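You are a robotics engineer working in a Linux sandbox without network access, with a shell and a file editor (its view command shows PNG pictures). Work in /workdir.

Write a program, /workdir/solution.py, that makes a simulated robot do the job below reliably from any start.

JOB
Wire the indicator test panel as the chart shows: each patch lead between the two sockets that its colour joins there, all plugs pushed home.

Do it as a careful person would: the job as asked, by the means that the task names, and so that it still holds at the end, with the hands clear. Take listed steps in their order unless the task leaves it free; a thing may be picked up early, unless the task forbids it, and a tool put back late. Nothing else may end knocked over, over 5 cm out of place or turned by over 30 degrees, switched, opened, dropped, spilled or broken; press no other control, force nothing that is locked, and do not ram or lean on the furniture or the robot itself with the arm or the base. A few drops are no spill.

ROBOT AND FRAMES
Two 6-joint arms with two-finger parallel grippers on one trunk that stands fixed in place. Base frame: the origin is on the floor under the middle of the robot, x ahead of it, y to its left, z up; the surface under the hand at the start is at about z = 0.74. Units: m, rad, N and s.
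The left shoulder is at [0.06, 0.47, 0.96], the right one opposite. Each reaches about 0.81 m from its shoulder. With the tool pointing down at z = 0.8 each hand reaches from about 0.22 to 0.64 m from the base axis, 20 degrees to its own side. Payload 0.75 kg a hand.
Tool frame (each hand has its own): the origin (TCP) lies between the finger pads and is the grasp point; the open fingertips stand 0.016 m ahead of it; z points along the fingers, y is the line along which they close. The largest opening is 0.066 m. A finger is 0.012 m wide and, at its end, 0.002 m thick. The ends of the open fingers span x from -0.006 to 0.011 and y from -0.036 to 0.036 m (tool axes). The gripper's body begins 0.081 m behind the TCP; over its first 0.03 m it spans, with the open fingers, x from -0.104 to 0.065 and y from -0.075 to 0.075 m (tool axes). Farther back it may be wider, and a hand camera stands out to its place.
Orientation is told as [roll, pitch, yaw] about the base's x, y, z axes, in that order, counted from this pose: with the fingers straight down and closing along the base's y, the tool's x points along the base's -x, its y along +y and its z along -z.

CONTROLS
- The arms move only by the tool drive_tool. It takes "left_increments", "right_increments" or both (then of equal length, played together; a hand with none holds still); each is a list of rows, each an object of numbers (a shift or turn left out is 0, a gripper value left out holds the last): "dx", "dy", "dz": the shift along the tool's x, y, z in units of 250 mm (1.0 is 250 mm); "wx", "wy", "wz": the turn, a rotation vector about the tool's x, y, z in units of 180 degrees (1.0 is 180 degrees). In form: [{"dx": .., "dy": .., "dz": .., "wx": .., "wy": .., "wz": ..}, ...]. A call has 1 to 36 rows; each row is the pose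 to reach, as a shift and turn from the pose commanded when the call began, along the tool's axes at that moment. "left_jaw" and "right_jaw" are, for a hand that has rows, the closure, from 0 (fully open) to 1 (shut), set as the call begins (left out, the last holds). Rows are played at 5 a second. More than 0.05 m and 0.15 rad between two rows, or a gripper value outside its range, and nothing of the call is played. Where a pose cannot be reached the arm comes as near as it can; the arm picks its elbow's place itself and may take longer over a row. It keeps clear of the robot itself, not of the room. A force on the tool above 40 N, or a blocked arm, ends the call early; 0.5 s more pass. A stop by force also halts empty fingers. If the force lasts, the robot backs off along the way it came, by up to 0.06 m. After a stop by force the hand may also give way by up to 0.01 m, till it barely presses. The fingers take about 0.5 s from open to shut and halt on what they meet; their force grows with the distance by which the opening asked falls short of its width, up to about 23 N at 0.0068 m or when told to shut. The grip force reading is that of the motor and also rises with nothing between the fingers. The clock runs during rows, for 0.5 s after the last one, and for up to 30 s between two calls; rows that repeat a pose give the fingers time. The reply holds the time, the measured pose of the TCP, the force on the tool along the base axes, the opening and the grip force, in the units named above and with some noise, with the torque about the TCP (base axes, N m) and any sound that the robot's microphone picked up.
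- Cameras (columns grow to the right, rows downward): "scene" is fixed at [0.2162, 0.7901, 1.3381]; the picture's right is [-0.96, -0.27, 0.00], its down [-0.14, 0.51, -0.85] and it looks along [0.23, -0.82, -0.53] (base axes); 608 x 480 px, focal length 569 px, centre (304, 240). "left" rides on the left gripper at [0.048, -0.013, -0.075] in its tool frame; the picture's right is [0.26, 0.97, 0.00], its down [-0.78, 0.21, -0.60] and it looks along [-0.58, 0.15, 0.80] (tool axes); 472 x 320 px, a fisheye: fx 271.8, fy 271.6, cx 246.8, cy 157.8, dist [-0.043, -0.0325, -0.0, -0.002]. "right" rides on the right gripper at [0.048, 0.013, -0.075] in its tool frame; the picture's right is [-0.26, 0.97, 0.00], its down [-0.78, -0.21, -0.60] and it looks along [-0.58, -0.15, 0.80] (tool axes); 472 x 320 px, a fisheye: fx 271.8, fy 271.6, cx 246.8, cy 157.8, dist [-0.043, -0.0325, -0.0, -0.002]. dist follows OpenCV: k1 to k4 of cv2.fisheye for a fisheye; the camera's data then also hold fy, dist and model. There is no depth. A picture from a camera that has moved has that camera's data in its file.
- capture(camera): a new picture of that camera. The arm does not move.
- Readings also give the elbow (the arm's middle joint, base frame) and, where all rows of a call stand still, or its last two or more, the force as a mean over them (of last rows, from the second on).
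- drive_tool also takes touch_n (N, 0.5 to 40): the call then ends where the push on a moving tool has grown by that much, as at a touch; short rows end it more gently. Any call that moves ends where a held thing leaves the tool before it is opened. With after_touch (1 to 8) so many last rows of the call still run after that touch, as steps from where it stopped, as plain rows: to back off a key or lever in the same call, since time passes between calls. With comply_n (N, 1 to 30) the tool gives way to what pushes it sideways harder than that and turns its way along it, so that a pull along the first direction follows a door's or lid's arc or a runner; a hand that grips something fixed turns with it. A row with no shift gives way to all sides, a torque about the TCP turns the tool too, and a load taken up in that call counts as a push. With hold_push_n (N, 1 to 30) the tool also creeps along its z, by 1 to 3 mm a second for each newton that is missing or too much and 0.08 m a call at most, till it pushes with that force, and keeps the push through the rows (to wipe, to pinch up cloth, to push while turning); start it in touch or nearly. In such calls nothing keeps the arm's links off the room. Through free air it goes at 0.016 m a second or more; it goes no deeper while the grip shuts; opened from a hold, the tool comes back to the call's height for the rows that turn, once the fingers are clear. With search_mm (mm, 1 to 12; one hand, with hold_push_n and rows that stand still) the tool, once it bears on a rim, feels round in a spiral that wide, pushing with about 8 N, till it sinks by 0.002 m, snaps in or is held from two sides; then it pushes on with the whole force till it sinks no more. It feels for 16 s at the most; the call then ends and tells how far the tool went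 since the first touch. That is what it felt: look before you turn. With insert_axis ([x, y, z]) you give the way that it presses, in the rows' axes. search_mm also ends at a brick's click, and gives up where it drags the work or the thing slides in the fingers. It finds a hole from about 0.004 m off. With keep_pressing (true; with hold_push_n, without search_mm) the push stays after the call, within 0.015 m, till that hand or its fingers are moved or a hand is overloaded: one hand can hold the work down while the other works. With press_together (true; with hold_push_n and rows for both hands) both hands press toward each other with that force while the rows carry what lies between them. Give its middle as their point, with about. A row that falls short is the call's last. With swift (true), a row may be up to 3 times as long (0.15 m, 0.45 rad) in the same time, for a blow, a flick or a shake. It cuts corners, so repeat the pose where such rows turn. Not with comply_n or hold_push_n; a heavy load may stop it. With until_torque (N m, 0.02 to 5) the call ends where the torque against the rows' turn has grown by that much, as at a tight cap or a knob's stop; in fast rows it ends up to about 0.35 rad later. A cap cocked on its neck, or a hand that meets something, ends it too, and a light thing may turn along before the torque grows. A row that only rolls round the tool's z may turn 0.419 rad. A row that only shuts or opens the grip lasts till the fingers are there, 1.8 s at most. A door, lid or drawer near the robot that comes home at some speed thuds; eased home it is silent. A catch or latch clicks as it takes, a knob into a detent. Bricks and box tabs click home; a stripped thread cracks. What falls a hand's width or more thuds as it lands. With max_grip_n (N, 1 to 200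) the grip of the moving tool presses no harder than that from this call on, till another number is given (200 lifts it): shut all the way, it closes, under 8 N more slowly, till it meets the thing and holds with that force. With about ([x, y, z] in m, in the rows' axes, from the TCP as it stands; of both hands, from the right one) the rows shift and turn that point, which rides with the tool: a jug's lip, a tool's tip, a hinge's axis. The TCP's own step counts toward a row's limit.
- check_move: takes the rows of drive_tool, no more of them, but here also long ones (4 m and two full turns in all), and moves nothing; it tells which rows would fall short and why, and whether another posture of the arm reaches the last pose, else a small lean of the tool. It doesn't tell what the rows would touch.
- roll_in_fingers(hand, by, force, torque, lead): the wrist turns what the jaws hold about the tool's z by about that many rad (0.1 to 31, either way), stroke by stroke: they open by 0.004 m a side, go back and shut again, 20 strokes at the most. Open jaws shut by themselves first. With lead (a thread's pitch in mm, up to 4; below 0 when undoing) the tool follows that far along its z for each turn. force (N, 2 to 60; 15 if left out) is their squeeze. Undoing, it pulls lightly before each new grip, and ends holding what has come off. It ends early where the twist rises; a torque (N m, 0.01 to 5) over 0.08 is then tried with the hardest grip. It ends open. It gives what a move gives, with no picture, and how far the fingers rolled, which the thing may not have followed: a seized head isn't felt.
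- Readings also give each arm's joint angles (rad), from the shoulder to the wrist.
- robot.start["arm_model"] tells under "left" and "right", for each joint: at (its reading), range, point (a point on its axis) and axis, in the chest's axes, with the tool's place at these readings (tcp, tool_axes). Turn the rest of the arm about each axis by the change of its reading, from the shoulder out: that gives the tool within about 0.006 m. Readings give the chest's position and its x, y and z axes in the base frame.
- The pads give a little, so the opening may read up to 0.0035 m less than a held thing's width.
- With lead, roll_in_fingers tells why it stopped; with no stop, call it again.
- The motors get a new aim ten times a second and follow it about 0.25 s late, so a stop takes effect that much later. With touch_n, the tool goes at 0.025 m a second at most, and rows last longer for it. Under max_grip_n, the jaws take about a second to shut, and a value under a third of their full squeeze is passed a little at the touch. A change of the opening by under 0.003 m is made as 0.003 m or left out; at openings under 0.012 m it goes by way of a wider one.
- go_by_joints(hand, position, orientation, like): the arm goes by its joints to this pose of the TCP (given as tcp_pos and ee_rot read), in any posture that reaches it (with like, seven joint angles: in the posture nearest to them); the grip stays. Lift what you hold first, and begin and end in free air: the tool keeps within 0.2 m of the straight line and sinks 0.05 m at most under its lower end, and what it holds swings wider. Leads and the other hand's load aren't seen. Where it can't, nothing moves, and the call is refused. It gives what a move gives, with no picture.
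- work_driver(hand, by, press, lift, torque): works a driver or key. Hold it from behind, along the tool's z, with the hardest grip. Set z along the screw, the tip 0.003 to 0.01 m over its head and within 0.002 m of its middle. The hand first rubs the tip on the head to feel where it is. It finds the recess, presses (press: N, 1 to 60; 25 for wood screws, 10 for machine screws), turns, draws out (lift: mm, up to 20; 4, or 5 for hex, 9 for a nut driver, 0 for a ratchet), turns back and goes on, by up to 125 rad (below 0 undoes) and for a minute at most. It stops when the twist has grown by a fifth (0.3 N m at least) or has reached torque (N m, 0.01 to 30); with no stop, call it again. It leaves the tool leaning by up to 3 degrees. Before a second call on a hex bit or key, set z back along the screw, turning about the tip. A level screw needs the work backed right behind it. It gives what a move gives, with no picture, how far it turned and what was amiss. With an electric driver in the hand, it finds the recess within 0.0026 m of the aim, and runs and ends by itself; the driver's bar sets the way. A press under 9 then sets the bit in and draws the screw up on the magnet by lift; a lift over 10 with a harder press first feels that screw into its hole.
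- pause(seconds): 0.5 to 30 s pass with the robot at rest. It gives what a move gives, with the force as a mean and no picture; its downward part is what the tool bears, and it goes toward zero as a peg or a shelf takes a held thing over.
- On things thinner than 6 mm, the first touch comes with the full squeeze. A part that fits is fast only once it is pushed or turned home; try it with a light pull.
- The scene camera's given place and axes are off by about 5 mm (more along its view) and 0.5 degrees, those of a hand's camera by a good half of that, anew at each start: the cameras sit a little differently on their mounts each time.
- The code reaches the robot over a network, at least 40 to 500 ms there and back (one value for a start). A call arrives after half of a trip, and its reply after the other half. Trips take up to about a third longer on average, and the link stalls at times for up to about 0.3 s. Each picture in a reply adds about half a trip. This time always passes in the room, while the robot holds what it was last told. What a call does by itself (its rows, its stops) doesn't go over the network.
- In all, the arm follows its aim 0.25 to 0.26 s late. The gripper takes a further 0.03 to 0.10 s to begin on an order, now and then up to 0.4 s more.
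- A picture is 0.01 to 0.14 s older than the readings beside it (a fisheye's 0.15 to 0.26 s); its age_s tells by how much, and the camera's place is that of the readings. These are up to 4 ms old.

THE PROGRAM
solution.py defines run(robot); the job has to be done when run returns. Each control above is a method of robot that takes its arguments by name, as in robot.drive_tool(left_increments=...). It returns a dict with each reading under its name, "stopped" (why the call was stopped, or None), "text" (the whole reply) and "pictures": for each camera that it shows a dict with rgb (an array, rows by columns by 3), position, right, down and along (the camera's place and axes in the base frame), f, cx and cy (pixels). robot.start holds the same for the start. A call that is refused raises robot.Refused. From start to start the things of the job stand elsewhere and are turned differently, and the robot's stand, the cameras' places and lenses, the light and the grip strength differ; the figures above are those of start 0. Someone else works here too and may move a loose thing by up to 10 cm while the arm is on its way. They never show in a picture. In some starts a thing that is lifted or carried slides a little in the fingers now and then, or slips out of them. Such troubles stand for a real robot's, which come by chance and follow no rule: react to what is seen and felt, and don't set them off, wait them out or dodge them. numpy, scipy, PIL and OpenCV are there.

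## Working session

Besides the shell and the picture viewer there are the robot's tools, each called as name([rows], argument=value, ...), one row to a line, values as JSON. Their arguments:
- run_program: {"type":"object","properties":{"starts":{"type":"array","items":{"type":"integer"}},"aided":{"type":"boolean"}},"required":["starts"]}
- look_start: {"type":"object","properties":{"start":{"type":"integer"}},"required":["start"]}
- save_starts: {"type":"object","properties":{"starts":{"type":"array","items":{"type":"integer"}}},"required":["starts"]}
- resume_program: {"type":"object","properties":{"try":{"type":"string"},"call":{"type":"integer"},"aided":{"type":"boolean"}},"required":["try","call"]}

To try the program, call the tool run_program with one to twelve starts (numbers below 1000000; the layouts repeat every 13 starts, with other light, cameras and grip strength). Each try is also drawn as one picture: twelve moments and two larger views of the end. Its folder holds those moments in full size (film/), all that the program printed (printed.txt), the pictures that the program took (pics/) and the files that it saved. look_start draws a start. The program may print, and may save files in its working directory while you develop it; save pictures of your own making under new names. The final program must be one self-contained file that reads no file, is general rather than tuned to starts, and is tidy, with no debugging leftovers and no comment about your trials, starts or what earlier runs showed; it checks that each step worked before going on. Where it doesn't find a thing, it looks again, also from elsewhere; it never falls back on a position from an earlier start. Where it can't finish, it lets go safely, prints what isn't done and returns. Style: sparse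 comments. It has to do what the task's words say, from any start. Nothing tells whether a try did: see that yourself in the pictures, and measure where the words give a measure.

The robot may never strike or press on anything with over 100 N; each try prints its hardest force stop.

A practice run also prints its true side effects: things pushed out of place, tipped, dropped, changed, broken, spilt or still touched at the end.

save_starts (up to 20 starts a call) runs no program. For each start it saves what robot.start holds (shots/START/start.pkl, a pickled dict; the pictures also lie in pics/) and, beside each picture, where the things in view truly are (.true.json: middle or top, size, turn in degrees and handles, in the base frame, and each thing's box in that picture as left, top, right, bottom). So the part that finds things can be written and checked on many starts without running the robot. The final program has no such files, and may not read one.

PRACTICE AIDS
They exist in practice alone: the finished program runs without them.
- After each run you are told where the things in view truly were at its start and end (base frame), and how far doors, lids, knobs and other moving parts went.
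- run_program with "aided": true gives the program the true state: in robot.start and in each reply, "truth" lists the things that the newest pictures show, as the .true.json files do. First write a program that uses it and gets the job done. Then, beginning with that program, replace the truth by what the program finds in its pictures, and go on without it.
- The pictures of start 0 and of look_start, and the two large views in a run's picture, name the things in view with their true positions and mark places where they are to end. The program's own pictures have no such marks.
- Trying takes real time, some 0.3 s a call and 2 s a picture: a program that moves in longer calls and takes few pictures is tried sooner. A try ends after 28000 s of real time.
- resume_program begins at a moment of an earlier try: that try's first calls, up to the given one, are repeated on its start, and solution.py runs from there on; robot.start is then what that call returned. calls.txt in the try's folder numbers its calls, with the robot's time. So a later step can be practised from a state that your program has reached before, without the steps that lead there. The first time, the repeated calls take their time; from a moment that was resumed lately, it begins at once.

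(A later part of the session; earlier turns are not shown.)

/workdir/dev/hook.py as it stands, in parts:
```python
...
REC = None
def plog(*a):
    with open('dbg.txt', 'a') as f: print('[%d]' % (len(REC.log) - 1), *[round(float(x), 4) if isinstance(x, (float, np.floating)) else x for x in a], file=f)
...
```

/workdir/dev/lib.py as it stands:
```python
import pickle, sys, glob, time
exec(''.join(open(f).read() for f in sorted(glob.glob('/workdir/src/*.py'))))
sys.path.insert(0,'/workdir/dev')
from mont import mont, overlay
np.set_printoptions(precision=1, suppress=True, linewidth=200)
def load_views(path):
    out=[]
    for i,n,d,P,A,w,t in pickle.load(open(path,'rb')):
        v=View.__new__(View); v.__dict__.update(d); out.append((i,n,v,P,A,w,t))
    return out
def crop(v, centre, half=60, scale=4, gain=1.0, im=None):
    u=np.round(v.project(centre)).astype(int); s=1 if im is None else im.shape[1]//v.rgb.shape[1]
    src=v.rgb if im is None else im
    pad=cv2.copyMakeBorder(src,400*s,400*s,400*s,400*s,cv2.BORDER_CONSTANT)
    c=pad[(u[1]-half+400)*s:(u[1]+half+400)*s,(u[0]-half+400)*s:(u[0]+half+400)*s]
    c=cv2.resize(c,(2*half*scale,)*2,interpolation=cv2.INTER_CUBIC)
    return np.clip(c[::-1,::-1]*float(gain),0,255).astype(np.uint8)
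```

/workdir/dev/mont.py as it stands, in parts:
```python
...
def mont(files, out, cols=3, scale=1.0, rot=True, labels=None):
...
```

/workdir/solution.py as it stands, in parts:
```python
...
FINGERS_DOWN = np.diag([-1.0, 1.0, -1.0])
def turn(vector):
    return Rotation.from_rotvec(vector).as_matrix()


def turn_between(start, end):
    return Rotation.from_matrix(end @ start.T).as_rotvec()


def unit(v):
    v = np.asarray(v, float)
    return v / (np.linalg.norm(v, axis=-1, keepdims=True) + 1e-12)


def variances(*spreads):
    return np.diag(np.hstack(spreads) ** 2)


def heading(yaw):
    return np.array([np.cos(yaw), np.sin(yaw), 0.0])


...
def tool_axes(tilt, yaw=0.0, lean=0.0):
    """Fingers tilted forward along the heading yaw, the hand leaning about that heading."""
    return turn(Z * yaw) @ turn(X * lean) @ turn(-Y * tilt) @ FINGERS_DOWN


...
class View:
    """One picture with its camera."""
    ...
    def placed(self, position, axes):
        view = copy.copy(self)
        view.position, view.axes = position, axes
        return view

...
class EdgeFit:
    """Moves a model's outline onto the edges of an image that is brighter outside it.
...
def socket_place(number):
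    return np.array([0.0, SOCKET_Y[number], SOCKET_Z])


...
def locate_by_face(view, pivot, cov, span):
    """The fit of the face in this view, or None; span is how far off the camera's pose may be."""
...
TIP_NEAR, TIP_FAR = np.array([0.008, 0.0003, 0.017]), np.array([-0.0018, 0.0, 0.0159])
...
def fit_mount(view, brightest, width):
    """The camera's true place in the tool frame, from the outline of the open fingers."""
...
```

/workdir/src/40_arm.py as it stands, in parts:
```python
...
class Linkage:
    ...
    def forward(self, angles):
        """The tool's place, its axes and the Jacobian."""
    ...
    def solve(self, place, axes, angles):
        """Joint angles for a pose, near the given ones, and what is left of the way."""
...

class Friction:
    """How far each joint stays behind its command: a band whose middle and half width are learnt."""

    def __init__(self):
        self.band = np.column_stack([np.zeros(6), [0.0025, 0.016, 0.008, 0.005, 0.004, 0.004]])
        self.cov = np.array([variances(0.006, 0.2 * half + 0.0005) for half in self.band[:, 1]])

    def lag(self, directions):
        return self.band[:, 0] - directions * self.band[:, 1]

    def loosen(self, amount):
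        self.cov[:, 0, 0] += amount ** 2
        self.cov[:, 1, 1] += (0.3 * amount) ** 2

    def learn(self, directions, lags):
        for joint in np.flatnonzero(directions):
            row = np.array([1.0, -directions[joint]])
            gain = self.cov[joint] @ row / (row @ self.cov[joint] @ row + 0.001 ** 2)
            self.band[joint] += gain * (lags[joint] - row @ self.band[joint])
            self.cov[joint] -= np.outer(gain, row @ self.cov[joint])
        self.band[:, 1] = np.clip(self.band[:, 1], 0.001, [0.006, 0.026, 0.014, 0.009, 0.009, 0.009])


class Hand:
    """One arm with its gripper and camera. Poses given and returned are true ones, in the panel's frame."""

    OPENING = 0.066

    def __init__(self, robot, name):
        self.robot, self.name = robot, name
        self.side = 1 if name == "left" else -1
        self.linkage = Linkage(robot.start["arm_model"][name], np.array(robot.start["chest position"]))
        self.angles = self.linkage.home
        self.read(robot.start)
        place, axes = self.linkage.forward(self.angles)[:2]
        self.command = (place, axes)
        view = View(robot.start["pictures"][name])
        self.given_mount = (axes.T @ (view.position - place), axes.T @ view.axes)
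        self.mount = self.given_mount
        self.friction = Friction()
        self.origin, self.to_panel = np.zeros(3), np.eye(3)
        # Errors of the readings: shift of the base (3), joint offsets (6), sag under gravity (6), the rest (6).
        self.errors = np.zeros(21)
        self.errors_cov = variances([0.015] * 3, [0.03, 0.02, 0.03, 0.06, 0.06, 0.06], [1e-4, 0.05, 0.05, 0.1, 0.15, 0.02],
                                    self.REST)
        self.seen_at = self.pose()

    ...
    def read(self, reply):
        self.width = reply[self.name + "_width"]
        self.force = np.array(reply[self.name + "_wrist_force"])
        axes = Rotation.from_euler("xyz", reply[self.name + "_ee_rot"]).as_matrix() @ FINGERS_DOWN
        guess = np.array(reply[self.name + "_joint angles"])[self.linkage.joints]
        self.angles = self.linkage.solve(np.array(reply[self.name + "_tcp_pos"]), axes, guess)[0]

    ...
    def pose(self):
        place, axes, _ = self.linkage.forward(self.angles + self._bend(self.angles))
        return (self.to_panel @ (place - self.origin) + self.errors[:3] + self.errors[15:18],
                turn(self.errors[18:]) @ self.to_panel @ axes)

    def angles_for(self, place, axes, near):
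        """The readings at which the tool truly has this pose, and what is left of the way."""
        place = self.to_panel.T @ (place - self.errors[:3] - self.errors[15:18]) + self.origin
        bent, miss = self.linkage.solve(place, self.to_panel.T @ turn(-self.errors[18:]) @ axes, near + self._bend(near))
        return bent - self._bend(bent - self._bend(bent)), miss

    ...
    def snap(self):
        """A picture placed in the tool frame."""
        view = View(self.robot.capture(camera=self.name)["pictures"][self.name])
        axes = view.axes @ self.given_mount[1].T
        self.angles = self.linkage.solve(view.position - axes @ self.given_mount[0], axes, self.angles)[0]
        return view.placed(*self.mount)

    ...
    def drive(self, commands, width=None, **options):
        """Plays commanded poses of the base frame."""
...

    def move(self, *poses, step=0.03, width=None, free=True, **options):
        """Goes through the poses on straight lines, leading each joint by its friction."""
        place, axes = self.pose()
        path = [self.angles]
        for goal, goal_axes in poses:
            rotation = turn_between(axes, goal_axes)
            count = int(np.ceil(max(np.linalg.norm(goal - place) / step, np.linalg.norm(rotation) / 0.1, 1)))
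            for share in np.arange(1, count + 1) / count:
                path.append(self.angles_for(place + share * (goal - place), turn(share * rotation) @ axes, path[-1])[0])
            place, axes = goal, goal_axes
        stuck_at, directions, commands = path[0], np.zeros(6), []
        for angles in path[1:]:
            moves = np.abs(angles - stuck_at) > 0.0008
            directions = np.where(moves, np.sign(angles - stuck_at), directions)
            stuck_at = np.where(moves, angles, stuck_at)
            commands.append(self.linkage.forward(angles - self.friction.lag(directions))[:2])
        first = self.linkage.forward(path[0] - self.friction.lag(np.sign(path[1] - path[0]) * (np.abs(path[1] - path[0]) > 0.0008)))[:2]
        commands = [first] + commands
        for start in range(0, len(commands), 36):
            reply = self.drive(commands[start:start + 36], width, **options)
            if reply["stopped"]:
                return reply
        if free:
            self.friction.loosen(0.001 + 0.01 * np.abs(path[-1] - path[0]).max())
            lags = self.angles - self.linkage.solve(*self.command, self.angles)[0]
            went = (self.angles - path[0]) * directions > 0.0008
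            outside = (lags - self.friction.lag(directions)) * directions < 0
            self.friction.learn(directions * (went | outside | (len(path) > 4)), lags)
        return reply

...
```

```bash
cd /workdir && cat > src/30_plug.py <<'EOF'


# ---------------------------------------------------------------- the plugs

PIN, BODY, RELIEF = 0.015, 0.029, 0.012
RADIUS, ROUNDING, RELIEF_RADII = 0.006, 0.0007, (0.0041, 0.0025)
LYING_Z = 0.0064


class Plug:
    """Where a plug is: the middle of its body's front, and the direction of its pin."""

    def __init__(self, colour, front, axis):
        self.colour, self.front, self.axis = colour, np.array(front, float), unit(axis)

    def at(self, ahead):
        return self.front + ahead * self.axis

    @property
    def yaw(self):
        return np.arctan2(self.axis[1], self.axis[0])

    def carried(self, place, axes):
        """From the frame of a tool at this pose to the frame that the pose is given in."""
        return Plug(self.colour, place + axes @ self.front, axes @ self.axis)

    def seen_from(self, place, axes):
        return self.carried(-axes.T @ place, axes.T)


def backdrop(rgb, colour):
    """An image that is dark where it has the colour."""
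    r, g, b = np.moveaxis(rgb.astype(np.float32), -1, 0)
    return {"black": np.minimum(r, 130), "red": 1.35 * g - r, "green": r - g, "yellow": 1.6 * b - (r + g) / 2}[colour]


def plug_contour(camera_ahead):
    """Rows of (way ahead, radius, angle from the camera's side, end) for a plug's outline; end is 0 along the sides."""
    rows = []
    for side in (1, -1):
        rows += [(-share * BODY, RADIUS, side, 0) for share in np.linspace(0.08, 0.92, 10)]
        rows += [(-BODY - share * RELIEF, np.interp(share, (0, 1), RELIEF_RADII), side, 0) for share in np.linspace(0.4, 0.9, 5)]
    beyond_front, beyond_rear = np.pi * (camera_ahead > 0), np.pi * (camera_ahead < -BODY)
    rows += [(-ROUNDING, RADIUS - ROUNDING, angle + beyond_front, 1) for angle in np.linspace(-1.3, 1.3, 15)]
    rows += [(ROUNDING - BODY, RADIUS - ROUNDING, angle + beyond_rear, -1) for angle in (-1.35, -1.2, -1.05, 1.05, 1.2, 1.35)]
    return np.array(rows).T


def plug_outline(view, plug, contour):
    ahead, radius, angle, end = contour
    offset = view.position - plug.front
    toward = offset - (offset @ plug.axis) * plug.axis
    taper = np.where(ahead < -BODY, (RELIEF_RADII[0] - RELIEF_RADII[1]) / RELIEF, 0.0)
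    grazing = np.arccos(np.clip((radius - taper * (ahead - offset @ plug.axis)) / np.linalg.norm(toward), -1, 1))
    angle = np.where(end == 0, angle * grazing, angle)
    radial = np.outer(np.cos(angle), unit(toward)) + np.outer(np.sin(angle), np.cross(plug.axis, unit(toward)))
    points = plug.front + np.outer(ahead, plug.axis) + radius[:, None] * radial
    tangents = np.where(end[:, None] == 0, plug.axis + taper[:, None] * radial, np.cross(plug.axis, radial))
    normals = unit(np.cross(points - view.position, tangents))
    normals *= np.sign((normals * (0.3 * radial + np.outer(end, plug.axis))).sum(1))[:, None]
    return view.outline(points + ROUNDING * np.abs(end)[:, None] * normals, tangents, normals)


def fit_plug(view, guess, spreads, pivot=-BODY / 2, reaches=(10, 6, 3, 2, 1.5), start=None):
    """Fits a plug's outline. spreads: how far it may be off along itself, sideways, up, in yaw and in pitch."""
    side = unit(np.cross(Z, guess.axis))
    frame = np.column_stack([guess.axis, side, np.cross(guess.axis, side)])
    contour = plug_contour((view.position - guess.front) @ guess.axis)

    def moved(x):
        axis = unit(frame @ [1, x[3], x[4]])
        return Plug(guess.colour, guess.at(pivot) + frame @ x[:3] - pivot * axis, axis)

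    def outline(x):
        pixels, normals = plug_outline(view, moved(x), contour)
        return pixels + x[5] * normals, normals

    fit = EdgeFit(view, backdrop(view.rgb, guess.colour), outline, np.zeros(6), variances(spreads, 0.2), reaches, 2.5, start=start)
    fit.plug, fit.on_front = moved(fit.x), contour[3] > 0
    return fit
EOF
python3 - <<'EOF'
import re
s=open('/workdir/src/40_arm.py').read()
a=s.index('class Friction:'); b=s.index('class Hand:')
s=s[:a]+'''class Friction:
    """How far each joint stays behind its command: a band whose middle and half width are learnt."""

    HALVES = np.array([0.0015, 0.018, 0.004, 0.0015, 0.002, 0.001])
    NOISE = np.array([0.001, 0.0012, 0.0018, 0.003, 0.003, 0.004])

    def __init__(self):
        self.band = np.column_stack([[0.0, 0.018, 0.003, 0.0, 0.0, 0.0], self.HALVES])
        self.cov = np.array([variances(0.006, 0.2 * half) for half in self.HALVES])

    def lag(self, directions):
        return self.band[:, 0] - directions * self.band[:, 1]

    def loosen(self, amount):
        self.cov[:, 0, 0] += amount ** 2
        self.cov[:, 1, 1] += (35 * amount * self.HALVES) ** 2
        self.cov[1, 0, 1] = self.cov[1, 1, 0] = self.cov[1, 0, 1] + 0.5 * amount ** 2

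    def learn(self, directions, lags):
        for joint in np.flatnonzero(directions):
            row = np.array([1.0, -directions[joint]])
            gain = self.cov[joint] @ row / (row @ self.cov[joint] @ row + self.NOISE[joint] ** 2)
            self.band[joint] += gain * (lags[joint] - row @ self.band[joint])
            self.cov[joint] -= np.outer(gain, row @ self.cov[joint])
        self.band[:, 1] = np.clip(self.band[:, 1], 0.4 * self.HALVES, 1.6 * self.HALVES)


'''+s[b:]
s=s.replace('''        self.friction = Friction()
''','''        self.friction, self.directions = Friction(), np.ones(6)
''')
s=s.replace('''    OPENING = 0.066
''','''    OPENING = 0.066
    STIFFNESS = np.array([280.0, 120.0, 400.0, 70.0, 110.0, 20.0])
''')
a=s.index('    def move(self')
s=s[:a]+'''    def jump(self, place, axes):
        """Goes through free air by the joints, after which the command is known exactly."""
        angles = self.angles_for(place, axes, self.linkage.home)[0]
        self.command = self.linkage.forward(angles - self.friction.lag(0))[:2]
        orientation = Rotation.from_matrix(self.command[1] @ FINGERS_DOWN).as_euler("xyz")
        self.read(self.robot.go_by_joints(hand=self.name, position=self.command[0].tolist(), orientation=orientation.tolist()))

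    def move(self, *poses, step=0.03, rest=2, width=None, push=None, **options):
        """Goes through the poses on straight lines, leading each joint by its friction and by the push it is to give."""
        place, axes = self.pose()
        path = [self.angles]
        for goal, goal_axes in poses:
            rotation = turn_between(axes, goal_axes)
            count = int(np.ceil(max(np.linalg.norm(goal - place) / step, np.linalg.norm(rotation) / 0.1, 1)))
            for share in np.arange(1, count + 1) / count:
                path.append(self.angles_for(place + share * (goal - place), turn(share * rotation) @ axes, path[-1])[0])
            place, axes = goal, goal_axes
        load = 0.0
        if push is not None:
            load = self.linkage.forward(path[-1])[2][:3].T @ self.to_panel.T @ push / self.STIFFNESS
        stuck_at, commands = path[0], []
        for before, angles in zip(path, path[1:]):
            reverses = (stuck_at - angles) * self.directions > 1.5 * Friction.NOISE
            if push is not None:
                reverses = np.zeros(6, bool)
                self.directions = np.where(np.abs(load) > 0.002, np.sign(load), self.directions)
            self.directions = np.where(reverses, -self.directions, self.directions)
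            stuck_at = np.where((angles - stuck_at) * self.directions > 0, angles, stuck_at)
            lead = load - self.friction.lag(self.directions)
            commands += [self.linkage.forward(q + lead)[:2] for q in ((before, angles) if reverses[1] else (angles,))]
        commands += commands[-1:] * rest
        for start in range(0, len(commands), 36):
            reply = self.drive(commands[start:start + 36], width, **options)
            if reply["stopped"]:
                return reply
        if push is None:
            self.friction.loosen(0.001 + 0.01 * np.abs(path[-1] - path[0]).max())
            lags = self.angles - self.linkage.solve(*self.command, self.angles)[0]
            went = (path[-1] - path[0]) * self.directions > 0
            self.friction.learn(self.directions * (went | (len(poses) > 1) | (len(path) > 4)), lags)
        return reply
'''
open('/workdir/src/40_arm.py','w').write(s)
EOF
cat > dev/explib.py <<'EOF'
D = np.radians
VIEWS = []
def setup(robot):
    hands = [Hand(robot, n) for n in ('left', 'right')]
    for h in hands:
        h.jump(np.array([0.30, 0.36 * h.side, 1.0]), tool_axes(D(15)))
    v = View(robot.capture(camera='scene')['pictures']['scene']); org = np.array([0.55, 0.0, 0.74]); v = v.placed(v.position - org, v.axes)
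    f = locate_by_face(v, np.zeros(3), variances(0.1, 0.2, 0.01, 0.005, 0.005, 0.1), (0.09, 0.2, 0.02, 0))
    org = org - f.x[:3]; org[2] = 0.74; plog('origin', org * 1000, np.degrees(f.x[3:6]))
    for h in hands:
        h.origin = org; h.seen_at = h.pose()
    return hands, org
def calib(h):
    vs = []
    for p, t in (([-0.25, 0.15, 0.22], 5), ([-0.2, 0.08, 0.16], -15)):
        h.move((np.array(p) * [1, h.side, 1], tool_axes(D(t)))); vs.append(h.snap())
    mp, sh = fit_mount(vs[0], np.max([v.rgb.mean(2) for v in vs], 0), h.width); plog('mount', (mp - h.mount[0]) * 1000, sh)
    h.mount = (mp, h.mount[1])
    for p, t in (([-0.22, 0.12, 0.16], 10), ([-0.12, 0.12, 0.07], 20)):
        go(h, np.array(p) * [1, h.side, 1], tool_axes(D(t))); look(h)
def go(h, p, R, **kw):
    r = h.move((p, R), **kw); P, A = h.pose(); plog('go', p * 1000, 'err', (P - p) * 1000, np.degrees(turn_between(R, A)), 'F', h.force, 'w', h.width); return r
def look(h, quiet=False):
    P0, A0 = h.pose(); v = h.look(); P, A = h.pose(); f = h.face_fit
    if not quiet or not h.located: plog('look', h.located, 'corr', (P - P0) * 1000, np.degrees(turn_between(A0, A)), 'sd', np.sqrt(np.diag(h.cov))[:3] * 1000, f and (int(f.inliers.sum()), round(float(f.share), 2), round(float(f.surprise), 1)))
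    VIEWS.append((len(REC.log) - 1, h.name, v, P, A, h.width, REC.truth))
    return v
def dump():
    pickle.dump([(i, n, dict(v.__dict__), P, A, w, t) for i, n, v, P, A, w, t in VIEWS], open('views.pkl', 'wb'))
def true_plug(colour, near, org):
    ts = [t for t in REC.truth if t['name'] == colour + ' banana plug']
    if not ts: return None
    return min(ts, key=lambda t: np.linalg.norm(np.array(t['centre']) - org - near))
def tstr(colour, near, org):
    t = true_plug(colour, near, org); return t and ((np.array(t['centre']) - org) * 1000, t['yaw'], t['tilt'])
EOF
cat > dev/e6.py <<'EOF'
def grasp(h, plug, tilt, back, org):
    R = tool_axes(D(tilt), plug.yaw)
    def tcp(plug):
        R = tool_axes(D(tilt), plug.yaw); p = plug.at(-back) - R @ np.array([0.003, 0, 0.011]); p[2] = -(R @ TIP_NEAR)[2]; return p, R
    go(h, tcp(plug)[0] + [0, 0, 0.05], R, width=0.034)
    for z in (0.025, 0.012, 0.001):
        v = look(h, True); f = fit_plug(v, plug, (.004, .004, .0005, .06, .01)); plug = f.plug
        plog('table', plug.at(-0.013) * 1000, np.degrees(plug.yaw), f.share, tstr(plug.colour, plug.front, org))
        p, R = tcp(plug); go(h, p + [0, 0, z], R, step=0.01)
    go(h, p - [0, 0, 0.001], R, push=-1.0 * Z)
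    held = plug.seen_from(*h.pose()); r = h.drive([h.command] * 3, width=0); plog('grip', h.width, held.front * 1000, held.axis)
    held.front[1] = 0; held.axis[1] = 0; held.axis = unit(held.axis)
    go(h, p + [0, 0, 0.04], R, step=0.01)
    return held
def inhand(h, held, back, org):
    v = look(h, True); g = held.carried(*h.pose()); f = fit_plug(v, g, (.001, .0007, .001, .02, .06), pivot=-back)
    p = f.plug; plog('   held tip', p.at(PIN) * 1000, 'mid', p.at(-0.013) * 1000, 'yaw/pitch', np.degrees([p.yaw, np.arcsin(p.axis[2])]), 'x', f.x[:3] * 1000, round(f.share, 2), int(f.inliers.sum()), 'true', tstr(p.colour, p.front, org))
    return p.seen_from(*h.pose())
def insert(h, held0, sock, tilt, back, org, off):
    R = tool_axes(D(tilt)); hole = socket_place(sock) + np.array([0, *off]) * 1e-3; held = held0
    go(h, hole - 0.035 * X + 0.01 * Z - R @ held.at(PIN), R); held = inhand(h, held0, back, org)
    R = turn(np.cross(R @ held.axis, X)) @ R
    for d in (0.02, 0.013, 0.008, 0.004, 0.001):
        go(h, hole - d * X - R @ held.at(PIN), R, step=0.005); held = inhand(h, held0, back, org)
    F = 0.0
    for k in range(22):
        x = (h.pose()[0] + R @ held.at(PIN))[0]
        go(h, hole + (x + 0.0015) * X - R @ held.at(PIN), R, push=F * X)
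        x2 = (h.pose()[0] + R @ held.at(PIN))[0]; plog('  F', F, 'depth', x2 * 1000); inhand(h, held, back, org)
        F += 2.5 * (x2 - x < 0.0008)
        if F > 26 or (F > 8 and x2 < 0.002): break
    P, A = h.pose(); go(h, P, A, push=0 * X); inhand(h, held, back, org)
    return held
def run(robot):
  try:
    hands, org = setup(robot); h = hands[0]; calib(h)
    org = np.array([0.552, 0.052, 0.74])
    for colour, near, sock, tilt, back, off in (('red', [-.11, .06, 0], 2, 15, 0.012, (0, 0)), ('black', [-.05, .25, 0], 0, 15, 0.012, (0, 0)), ('black', [-.08, .2, 0], 1, 20, 0.016, (1.5, 0))):
        robot.capture(camera='scene'); t = true_plug(colour, np.array(near), org); plog(t)
        c = np.array(t['centre']) - org; c[2] = LYING_Z; yaw = D(t['yaw'] - 90)
        held = grasp(h, Plug(colour, c + 0.013 * heading(yaw), heading(yaw)), tilt, back, org)
        held = insert(h, held, sock, tilt, back, org, off)
        P, R = h.pose(); h.drive([h.command] * 3, width=0.03); inhand(h, held, back, org)
        go(h, P + [-0.01, 0, 0.06], R); look(h); plog(tstr(colour, socket_place(sock), org))
  finally:
    dump()
EOF
cat src/*.py dev/explib.py dev/e6.py dev/hook.py > solution.py && python3 -c "import solution"
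```

```text
(no output)
```

run_program(starts=[1], aided=true)

```text
start 1: the program ran to its end; ended at 140 s after 122 calls; force stops 0; side effects: none; picture: runs/007_start1/film.png
truly, at the start (base frame, m): red patch lead middle [0.313, 0.061, 0.742]; red banana plug middle [0.438, 0.111, 0.746], turned 101.0 degrees; red banana plug middle [0.447, 0.06, 0.746], turned 101.0 degrees; yellow patch lead middle [0.296, -0.15, 0.743]; yellow banana plug middle [0.41, -0.08, 0.746], turned 109.0 degrees; yellow banana plug middle [0.429, -0.128, 0.746], turned 111.0 degrees; black patch lead middle [0.372, 0.348, 0.742]; black banana plug middle [0.5, 0.305, 0.746], turned 60.0 degrees; black banana plug middle [0.474, 0.26, 0.746], turned 60.0 degrees; green patch lead middle [0.362, -0.095, 0.742]; green banana plug middle [0.479, -0.028, 0.746], turned 109.0 degrees; green banana plug middle [0.496, -0.077, 0.746], turned 109.0 degrees
truly, at the end (base frame, m): red patch lead middle [0.362, 0.145, 0.742]; red banana plug middle [0.517, 0.155, 0.747], turned 85.0 degrees; red banana plug middle [0.455, 0.052, 0.747], turned 74.0 degrees; yellow patch lead middle [0.296, -0.15, 0.743]; yellow banana plug middle [0.41, -0.08, 0.746], turned 109.0 degrees; yellow banana plug middle [0.429, -0.128, 0.746], turned 111.0 degrees; black patch lead middle [0.388, 0.298, 0.742]; black banana plug middle [0.514, 0.302, 0.747], turned 68.0 degrees; black banana plug middle [0.52, 0.241, 0.747], turned 77.0 degrees; green patch lead middle [0.362, -0.095, 0.742]; green banana plug middle [0.479, -0.028, 0.746], turned 109.0 degrees; green banana plug middle [0.496, -0.077, 0.746], turned 109.0 degrees; carton leaflet middle [0.616, 0.055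, 0.518], turned -90.0 degrees
```

```bash
cd /workdir && sed -e 's/array(//g' runs/007_start1/dbg.txt | cut -c1-210 | head -62; cat > dev/t9.py <<'EOF'
exec(open('/workdir/dev/lib.py').read())
V=load_views(sys.argv[1]+'/views.pkl'); ims=[];lab=[]
for i,n,v,P,A,w,t in V:
    if str(i) in sys.argv[2:]:
        ims.append(crop(v,P+A@np.array([-0.012,0,0.014]),55,4,1.8)); lab.append(str(i))
mont(ims,'view/m.png',4,1,labels=lab)
EOF
```

```text
[3] origin [546.5  53.  740. ] [ 0.1 -0.2  0. ]
[7] mount [1.4 2.7 2.1] 0.9853
[8] go [-220.  120.  160.] err [ 1.7 -1.7  2.8] [-0.3  0.1 -0. ] F [ 8.1 -8.3 -1.9] w 0.066
[9] look True corr [-7.1 -8.7  0.3] [ 0.2 -1.7 -4.5] sd [1.  2.  1.3] (180, 1.0, 1.2)
[10] go [-120.  120.   70.] err [-3.3  1.  -2.1] [0.1 0.3 0. ] F [-6.7  6.2  3.5] w 0.066
[11] look True corr [-0.1  1.1 -3. ] [ 0.3 -0.5  0.1] sd [0.7 0.7 0.7] (114, 1.0, 1.4)
[12] {'name': 'red banana plug', 'centre': [0.438, 0.111, 0.746], 'size': [0.013, 0.013, 0.056], 'yaw': 101.0, 'tilt': 90, 'foot_top_z': [0.74, 0.753]}
[13] go [-113.    59.2   68.5] err [-0.4 -1.3 -2.3] [-0.1 -0.1  0. ] F [-8.9  9.8  1.9] w 0.0341
[14] table [-116.7   55.7    6.4] 10.8049 0.98 ([-114.,   59.,    6.]), 101.0, 90)
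[15] go [-115.6   55.9   43.5] err [0.6 2.2 0.1] [0.2 0.4 0.2] F [-1.2  1.9  2.8] w 0.0341
[16] table [-116.8   55.7    6.3] 10.7752 0.9608 ([-114.,   59.,    6.]), 101.0, 90)
[17] go [-115.7   55.9   30.5] err [0.3 0.1 0.5] [ 0.3  0.3 -0.2] F [-0.1  1.5  3.3] w 0.0341
[18] table [-117.1   55.3    6.1] 11.1212 0.9608 ([-114.,   59.,    6.]), 101.0, 90)
[19] go [-116.    55.5   19.5] err [-1.1 -0.3 -2.6] [-0.  -0.  -0.2] F [ 1.2 -1.7  1.2] w 0.0341
[20] go [-116.    55.5   17.5] err [-0.9 -0.4 -0.9] [-0.1 -0.2 -0.1] F [ 1.2 -0.8  3.3] w 0.0341
[21] grip 0.0114 [-9.7  0.2 13.6] [-1.   0.   0.3]
[22] go [-116.    55.5   58.5] err [ 0.2 -0.5 -0.5] [ 0.1 -0.2  0. ] F [ 1.3 -1.9 -5.8] w 0.0114
[23] go [-62.9 106.5  57.7] err [0.3 0.  2. ] [-0.3 -0.   0.3] F [10.2 -8.4 -4.5] w 0.0114
[24]    held tip [-35.7 106.4  49.8] mid [-63.7 106.3  49.6] yaw/pitch [0.1 0.4] x [-0.3 -0.4 -0.5] 0.9 28 true ([-60., 110.,  50.]), 90.0, 90)
[25] go [-47.6 106.9  48. ] err [ 0.1 -0.7  0.7] [ 0.  -0.4  0. ] F [-11.6   8.    2.1] w 0.0114
[26]    held tip [-19.5 106.2  37.8] mid [-47.5 106.   37.4] yaw/pitch [0.5 0.6] x [-0.2 -0.3 -0.6] 0.88 28 true ([-44., 109.,  38.]), 90.0, 90)
[27] go [-40.6 106.6  48.1] err [ 0.7  0.4 -0.5] [ 0.2 -0.   0.1] F [-11.4   7.9   2. ] w 0.0114
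[28]    held tip [-12.  107.1  36.6] mid [-40.  106.9  36.5] yaw/pitch [0.6 0.2] x [-0.1 -0.3 -0.6] 0.88 28 true ([-36., 110.,  37.]), 90.0, 90)
[29] go [-35.7 106.6  48.1] err [-0.7  0.7  0.3] [ 0.2 -0.1  0.1] F [-12.3   7.5   1.2] w 0.0114
[30]    held tip [ -8.5 107.   37.8] mid [-36.5 106.9  37.4] yaw/pitch [0.3 0.7] x [-0.1 -0.3 -0.7] 0.94 30 true ([-33., 110.,  38.]), 90.0, 90)
[31] go [-31.7 106.7  47.9] err [-0.1  0.1  0.4] [-0.  -0.1  0. ] F [-12.6   8.1   1.7] w 0.0114
[32]    held tip [ -3.8 106.6  37.6] mid [-31.8 106.5  37.4] yaw/pitch [0.2 0.3] x [-0.2 -0.4 -0.6] 0.94 30 true ([-28., 110.,  38.]), 90.0, 90)
[33] go [-28.7 106.8  48. ] err [-2.7 -1.2 -1.9] [-0.   0.3  0.1] F [-15.7   9.2   3.2] w 0.0114
[34]    held tip [ -3.6 105.4  35.3] mid [-31.6 105.3  35.4] yaw/pitch [ 0.2 -0.2] x [-0.2 -0.4 -0.5] 0.94 30 true ([-28., 109.,  36.]), 90.0, 89)
[35] go [-29.7 106.8  48. ] err [-1.8 -1.2 -1.8] [0.  0.4 0.1] F [-14.1   7.    3.8] w 0.0114
[35]   F 0.0 depth -3.853
[36]    held tip [ -3.5 105.3  35.2] mid [-31.5 105.2  35.2] yaw/pitch [ 0.2 -0. ] x [ 0.1  0.  -0.2] 0.94 30 true ([-28., 109.,  36.]), 90.0, 89)
[37] go [-29.7 106.8  48. ] err [-1.8 -1.5 -1.7] [ 0.   0.5 -0.1] F [-10.7   3.7  -7.1] w 0.0114
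[37]   F 2.5 depth -3.8129
[38]    held tip [ -3.6 105.   35.6] mid [-31.6 105.1  35.7] yaw/pitch [-0.3 -0.2] x [ 0.   0.  -0.1] 0.84 26 true ([-28., 109.,  36.]), 90.0, 89)
[39] go [-29.7 106.8  48. ] err [-1.9 -1.4 -0.7] [-0.1  0.6 -0.2] F [-2.2 -2.9 -4.6] w 0.0114
[39]   F 5.0 depth -3.9325
[40]    held tip [ -3.5 104.9  36.3] mid [-31.5 105.   36.3] yaw/pitch [-0.2  0.1] x [ 0.1  0.  -0.2] 0.94 30 true ([-28., 108.,  37.]), 90.0, 89)
[41] go [-29.7 106.8  48. ] err [-1.7 -1.5 -0. ] [-0.2  0.5 -0.2] F [-10.5   0.2  -5.9] w 0.0114
[41]   F 7.5 depth -3.7567
[42]    held tip [ -3.6 104.8  36.3] mid [-31.6 104.8  36.7] yaw/pitch [-0.  -0.8] x [-0.   0.  -0.1] 0.94 30 true ([-28., 108.,  37.]), 90.0, 89)
[43] go [-31.1 105.2  47.8] err [-0.2 -0.2  1.2] [ 0.   0.1 -0.1] F [-11.3   6.   -5.8] w 0.0114
[44]    held tip [ -3.7 104.4  37.5] mid [-31.7 104.5  38. ] yaw/pitch [-0.2 -1. ] x [-0.   0.  -0.1] 0.87 27 true ([-28., 108.,  38.]), 90.0, 88)
[46]    held tip [ -0.6 104.3  40.6] mid [-28.6 104.4  40.6] yaw/pitch [-0.1 -0.1] x [ 0.  -0.3 -0. ] 0.04 2 true ([-35., 103.,   7.]), 85.0, 90)
[47] go [-41.2 104.8 109.1] err [ 1.5  1.8 -0.4] [-0.3 -0.1 -0. ] F [13.  -8.5 -3.4] w 0.0306
[48] look True corr [0.  0.  0.3] [ 0.1  0.5 -0. ] sd [0.2 0.2 0.1] (219, 1.0, 1.1)
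[48] ([-35., 103.,   7.]), 85.0, 90)
[49] {'name': 'black banana plug', 'centre': [0.5, 0.305, 0.746], 'size': [0.013, 0.013, 0.056], 'yaw': 60.0, 'tilt': 90, 'foot_top_z': [0.74, 0.753]}
[50] go [-51.1 252.5  68.5] err [ 2.9 -0.5  3.1] [-0.1 -0.4 -0.1] F [10.5 -3.7 -3.4] w 0.0345
[51] table [-53.4 250.6   6.5] -29.8699 0.9787 ([-52., 253.,   6.]), 60.0, 90)
[52] go [-52.5 250.1  43.5] err [-0.  -0.7  0.9] [-0.1 -0.  -0.2] F [ 2.3 -0.3  3.9] w 0.0345
[53] table [-54.1 251.    6.6] -29.9128 0.9216 ([-52., 253.,   6.]), 60.0, 90)
[54] go [-53.1 250.4  30.5] err [-0.7  0.2 -0.5] [ 0.   0.1 -0.4] F [ 2.6 -1.4  4.7] w 0.0345
[55] table [-54.2 251.    6.4] -29.9636 0.8627 ([-52., 253.,   6.]), 60.0, 90)
[56] go [-53.2 250.5  19.5] err [0.2 0.  0.1] [-0.  -0.3 -0.2] F [ 2.2 -1.1  4.3] w 0.0345
[57] go [-53.2 250.5  17.5] err [-1.8  1.  -3.8] [0.2 0.3 0.2] F [-3.5  0.7  5.2] w 0.0345
[58] grip 0.0114 [-11.7  -0.   10.5] [-1.  -0.   0.2]
[59] go [-53.2 250.5  58.5] err [-0.1 -0.2 -0.7] [0.3 0.3 0.3] F [ 1.2 -0.8 -7.8] w 0.0114
[60] go [-64.1 251.5  54. ] err [ 0.7 -0.7  1.6] [-0.1 -0.5  0.1] F [10.1 -3.6 -5.3] w 0.0114
[61]    held tip [-35.5 250.4  48.1] mid [-63.5 250.4  47.5] yaw/pitch [-0.   1.2] x [-0.1 -0.3 -0.6] 0.86 25 true ([-60., 253.,  48.]), 90.0, 91)
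[62] go [-48.9 251.8  44.9] err [-1.8  1.2 -2.3] [-0.   0.3  0.1] F [-11.1   4.6   2.1] w 0.0114
[63]    held tip [-21.7 252.8  34.9] mid [-49.7 252.8  35. ] yaw/pitch [ 0.1 -0.2] x [-0.1 -0.4 -0.6] 0.83 24 true ([-46., 256.,  36.]), 90.0, 89)
```

```bash
cd /workdir && sed -e 's/array(//g' runs/007_start1/dbg.txt | cut -c1-170 | sed -n '63,200p' | grep -E "held|F [0-9.]+ depth|grip|TEXT|STOP" ; python3 dev/t9.py runs/007_start1 28 30 32 34 42 46 67 69 71 106 108 110
```

```text
[65]    held tip [-13.7 251.8  36.3] mid [-41.7 251.7  36.3] yaw/pitch [ 0.2 -0.2] x [-0.1 -0.3 -0.6] 0.76 22 true ([-38., 255.,  37.]), 90.0, 89)
[67]    held tip [ -7.4 252.   37.5] mid [-35.3 251.8  37.7] yaw/pitch [ 0.3 -0.3] x [-0.1 -0.4 -0.6] 0.83 24 true ([-32., 255.,  38.]), 90.0, 89)
[69]    held tip [ -5.5 251.7  36.5] mid [-33.5 251.8  36.5] yaw/pitch [-0.3 -0.1] x [-0.  -0.4 -0.6] 0.86 25 true ([-30., 255.,  37.]), 90.0, 89)
[71]    held tip [ -3.8 251.3  35.8] mid [-31.8 251.4  36. ] yaw/pitch [-0.1 -0.4] x [-0.1 -0.4 -0.5] 0.9 26 true ([-28., 255.,  36.]), 90.0, 89)
[72]   F 0.0 depth -3.9056
[73]    held tip [ -3.6 250.8  35.9] mid [-31.6 251.1  35.8] yaw/pitch [-0.6  0.2] x [ 0.1 -0.  -0.2] 0.89 25 true ([-28., 255.,  36.]), 90.0, 89)
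[74]   F 2.5 depth -3.8759
[75]    held tip [ -3.7 251.1  35.8] mid [-31.7 251.1  36. ] yaw/pitch [ 0.  -0.4] x [ 0.1 -0.  -0.1] 0.79 23 true ([-28., 254.,  36.]), 90.0, 89)
[76]   F 5.0 depth -3.9142
[77]    held tip [ -3.6 250.9  36.1] mid [-31.6 250.9  36.1] yaw/pitch [-0.  -0.1] x [ 0.1 -0.  -0.2] 0.9 26 true ([-28., 254.,  37.]), 90.0, 89)
[78]   F 7.5 depth -3.5958
[79]    held tip [ -3.6 251.   36.1] mid [-31.6 250.8  36.4] yaw/pitch [ 0.3 -0.6] x [ 0.1  0.  -0.3] 0.86 25 true ([-28., 254.,  37.]), 90.0, 88)
[81]    held tip [ -3.7 250.8  36.2] mid [-31.6 250.7  36.5] yaw/pitch [ 0.3 -0.6] x [ 0.  -0.  -0.3] 0.79 23 true ([-28., 254.,  37.]), 90.0, 88)
[83]    held tip [  0.8 250.4  39.1] mid [-27.2 250.2  39.7] yaw/pitch [ 0.5 -1.2] x [ 0.5 -0.3  0. ] 0.12 6 true ([-39., 250.,   7.]), 65.0, 90)
[95] grip 0.0114 [-15.   -0.2  14.7] [-0.9  0.   0.3]
[98]    held tip [-36.8 184.1  44.9] mid [-64.8 184.2  45.5] yaw/pitch [-0.1 -1.2] x [ 0.2 -0.4 -0.3] 0.85 22 true ([-60., 187.,  46.]), 90.0, 90)
[100]    held tip [-20.  185.8  36.2] mid [-48.  185.6  36.3] yaw/pitch [ 0.4 -0.2] x [ 0.2 -0.4 -0.3] 0.85 22 true ([-44., 189.,  37.]), 90.0, 91)
[102]    held tip [-12.6 184.4  37.6] mid [-40.6 184.3  37.6] yaw/pitch [ 0.3 -0. ] x [ 0.3 -0.4 -0.3] 0.96 25 true ([-36., 188.,  38.]), 90.0, 92)
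[104]    held tip [ -8.1 185.2  36.9] mid [-36.1 185.1  36.9] yaw/pitch [0.3 0.1] x [ 0.2 -0.4 -0.3] 0.96 24 true ([-31., 189.,  37.]), 90.0, 91)
[106]    held tip [ -4.6 184.4  36.4] mid [-32.6 184.3  36.5] yaw/pitch [ 0.2 -0.3] x [ 0.3 -0.4 -0.3] 0.96 25 true ([-28., 188.,  37.]), 90.0, 91)
[108]    held tip [ -4.5 183.9  35.3] mid [-32.5 183.8  35.7] yaw/pitch [ 0.2 -0.8] x [ 0.3 -0.4 -0.3] 0.92 24 true ([-28., 187.,  36.]), 90.0, 91)
[109]   F 0.0 depth -4.7011
[110]    held tip [ -4.4 183.9  35. ] mid [-32.4 183.8  35.6] yaw/pitch [ 0.2 -1.2] x [ 0.1 -0.  -0. ] 0.92 24 true ([-28., 187.,  36.]), 90.0, 91)
[111]   F 2.5 depth -4.4003
[112]    held tip [ -4.3 183.9  34.9] mid [-32.3 183.8  35.5] yaw/pitch [ 0.1 -1.4] x [ 0.2 -0.   0. ] 0.88 23 true ([-28., 187.,  36.]), 90.0, 91)
[113]   F 5.0 depth -4.4288
[114]    held tip [ -4.5 184.   35. ] mid [-32.5 183.9  35.8] yaw/pitch [ 0.2 -1.7] x [ 0.1  0.  -0.1] 0.88 21 true ([-28., 187.,  36.]), 90.0, 90)
[115]   F 7.5 depth -4.5767
[116]    held tip [ -4.6 183.9  35.6] mid [-32.6 183.7  36.1] yaw/pitch [ 0.5 -0.9] x [-0.1  0.1 -0.3] 0.92 22 true ([-28., 187.,  36.]), 90.0, 90)
[118]    held tip [ -4.5 184.   35.4] mid [-32.5 183.6  36.2] yaw/pitch [ 0.7 -1.7] x [ 0.   0.1 -0.3] 0.92 22 true ([-28., 187.,  37.]), 90.0, 90)
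[120]    held tip [ -0.9 185.5  38.4] mid [-28.9 185.3  38.5] yaw/pitch [ 0.3 -0.2] x [-0.4 -0.3 -0.6] 0.12 6 true ([-32., 189.,   7.]), 77.0, 90)
```

View /workdir/view/m.png

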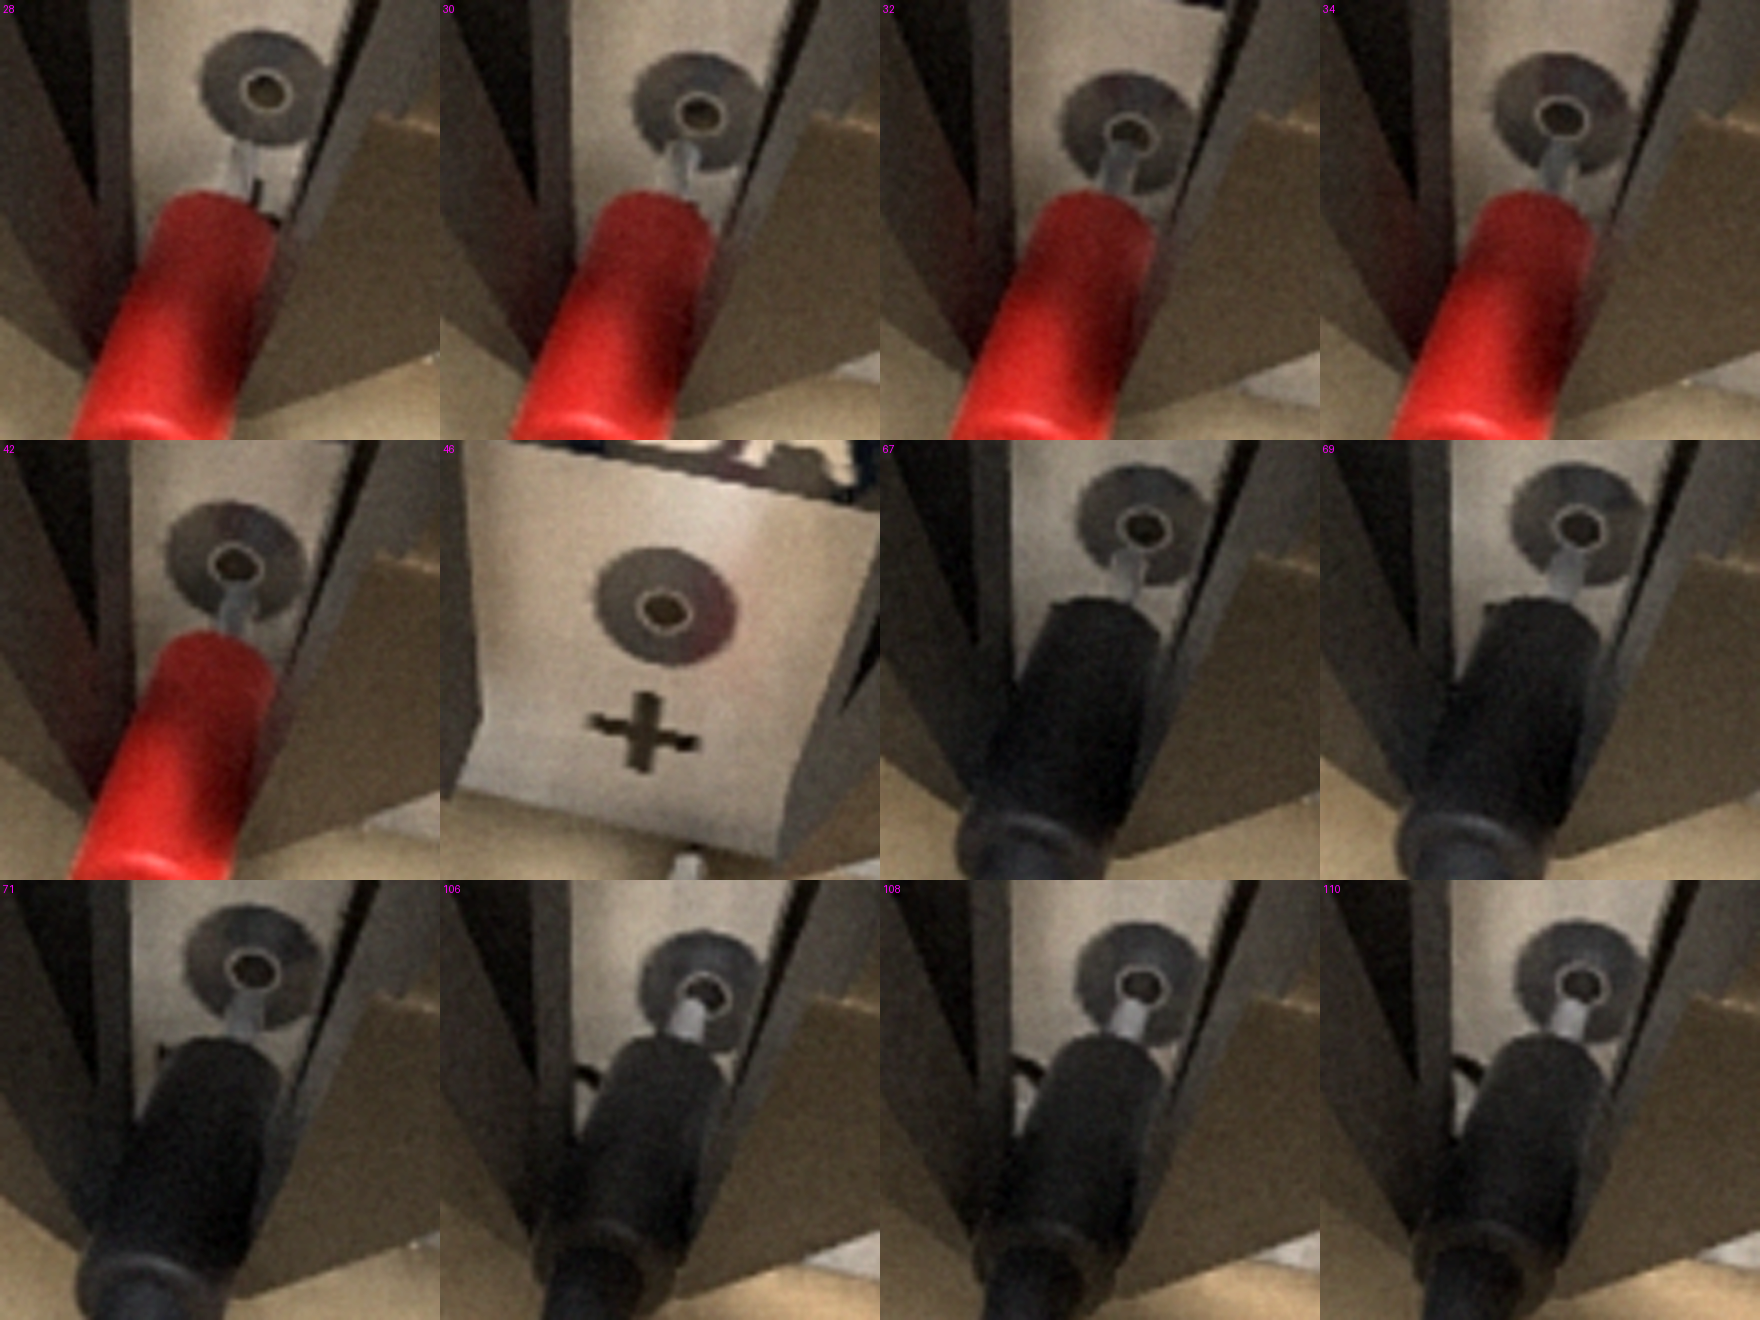

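```bash
cd /workdir && cat > dev/hook.py <<'EOF'


# ======== development hook
import pickle, traceback, time
np.set_printoptions(precision=1, suppress=True, linewidth=200)
def _same(a, b):
    if isinstance(a, dict): return isinstance(b, dict) and a.keys() == b.keys() and all(_same(a[k], b[k]) for k in a)
    if isinstance(a, (list, tuple)): return isinstance(b, (list, tuple)) and len(a) == len(b) and all(_same(x, y) for x, y in zip(a, b))
    return a == b or (isinstance(a, float) and abs(a - b) < 1e-5)
class Diverged(BaseException): pass
class Rec:
    def __init__(s, robot):
        s.r = robot; s.Refused = robot.Refused; s.old = []
        if RESUME: s.old = pickle.load(open(RESUME[0], 'rb'))[:RESUME[1] + 1]
        s.start = s.old[0][2] if s.old else robot.start
        s.log = [('start', {}, s.start)]; s.truth = s.start.get('truth')
    def __getattr__(s, name):
        def f(**kw):
            k = len(s.log)
            if k < len(s.old):
                if s.old[k][0] != name or not _same(s.old[k][1], kw): plog('DIVERGED', name, s.old[k][0]); print('DIVERGED at', k); raise Diverged()
                r = s.old[k][2]
            else:
                try: r = getattr(s.r, name)(**kw)
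                except s.Refused as e: plog('REFUSED', name, str(e)[:300]); raise
            s.log.append((name, kw, r))
            if r.get('truth') is not None: s.truth = r['truth']
            if r.get('stopped'): plog('STOPPED', r['stopped'])
            extra = [l for l in r.get('text', '').split('\n') if l and not l.startswith(('time', 'left', 'right', 'chest', 'taken', 'stopped'))]
            if extra: plog('TEXT', extra)
            return r
        return f
REC = None
def plog(*a):
    with open('dbg.txt', 'a') as f: print('[%d]' % (len(REC.log) - 1), *[round(float(x), 4) if isinstance(x, (float, np.floating)) else x for x in a], file=f)
_run = run
def run(robot):
    global REC
    REC = Rec(robot)
    try:
        _run(REC)
    except Diverged:
        pass
    except Exception:
        plog(traceback.format_exc()); print('CRASH', traceback.format_exc()[-600:])
    finally:
        pickle.dump(REC.log, open('log.pkl', 'wb'))
EOF
cat > dev/build.sh <<'EOF'
#!/bin/bash
# build.sh "extra files" [run call]
cd /workdir
cat src/*.py $1 dev/hook.py > solution.py
if [ -n "$2" ]; then echo "RESUME = ('/workdir/runs/$2/log.pkl', $3)" >> solution.py; else echo "RESUME = None" >> solution.py; fi
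python3 -c "import solution"
EOF
chmod +x dev/build.sh
python3 - <<'EOF'
s=open('/workdir/dev/e6.py').read()
s=s.replace("(0.02, 0.013, 0.008, 0.004, 0.001)","(0.02, 0.013, 0.008, 0.004)")
s=s.replace("(x + 0.0015) * X","(x + 0.001) * X").replace("F += 2.5 * (x2 - x < 0.0008)","F += 3 * (x2 - x < 0.0006)").replace("if F > 26 or (F > 8 and x2 < 0.002): break","if F > 28: break").replace("range(22)","range(30)")
s=s.replace(", ('black', [-.05, .25, 0], 0, 15, 0.012, (0, 0)), ('black', [-.08, .2, 0], 1, 20, 0.016, (1.5, 0)))",",)")
open('/workdir/dev/e6.py','w').write(s)
EOF
dev/build.sh "dev/explib.py dev/e6.py" 007_start1 32
```

```text
(no output)
```

resume_program(try="007_start1", call=32, aided=true)

```text
start 1: the program ran to its end; ended at 73 s after 32 calls; force stops 5, the hardest at 41 N; side effects: none; picture: runs/008_start1/film.png
truly, at the start (base frame, m): red patch lead middle [0.313, 0.061, 0.742]; red banana plug middle [0.438, 0.111, 0.746], turned 101.0 degrees; red banana plug middle [0.447, 0.06, 0.746], turned 101.0 degrees; yellow patch lead middle [0.296, -0.15, 0.743]; yellow banana plug middle [0.41, -0.08, 0.746], turned 109.0 degrees; yellow banana plug middle [0.429, -0.128, 0.746], turned 111.0 degrees; black patch lead middle [0.372, 0.348, 0.742]; black banana plug middle [0.5, 0.305, 0.746], turned 60.0 degrees; black banana plug middle [0.474, 0.26, 0.746], turned 60.0 degrees; green patch lead middle [0.362, -0.095, 0.742]; green banana plug middle [0.479, -0.028, 0.746], turned 109.0 degrees; green banana plug middle [0.496, -0.077, 0.746], turned 109.0 degrees
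truly, at the end (base frame, m): red patch lead middle [0.372, 0.148, 0.75]; red banana plug middle [0.529, 0.161, 0.779], turned 91.0 degrees; red banana plug middle [0.456, 0.051, 0.747], turned 72.0 degrees; yellow patch lead middle [0.296, -0.15, 0.743]; yellow banana plug middle [0.41, -0.08, 0.746], turned 109.0 degrees; yellow banana plug middle [0.429, -0.128, 0.746], turned 111.0 degrees; black patch lead middle [0.372, 0.348, 0.742]; black banana plug middle [0.5, 0.305, 0.746], turned 60.0 degrees; black banana plug middle [0.474, 0.26, 0.746], turned 60.0 degrees; green patch lead middle [0.362, -0.095, 0.742]; green banana plug middle [0.479, -0.028, 0.746], turned 109.0 degrees; green banana plug middle [0.496, -0.077, 0.746], turned 109.0 degrees; carton leaflet middle [0.616, 0.055, 0.518], turned -90.0 degrees
```

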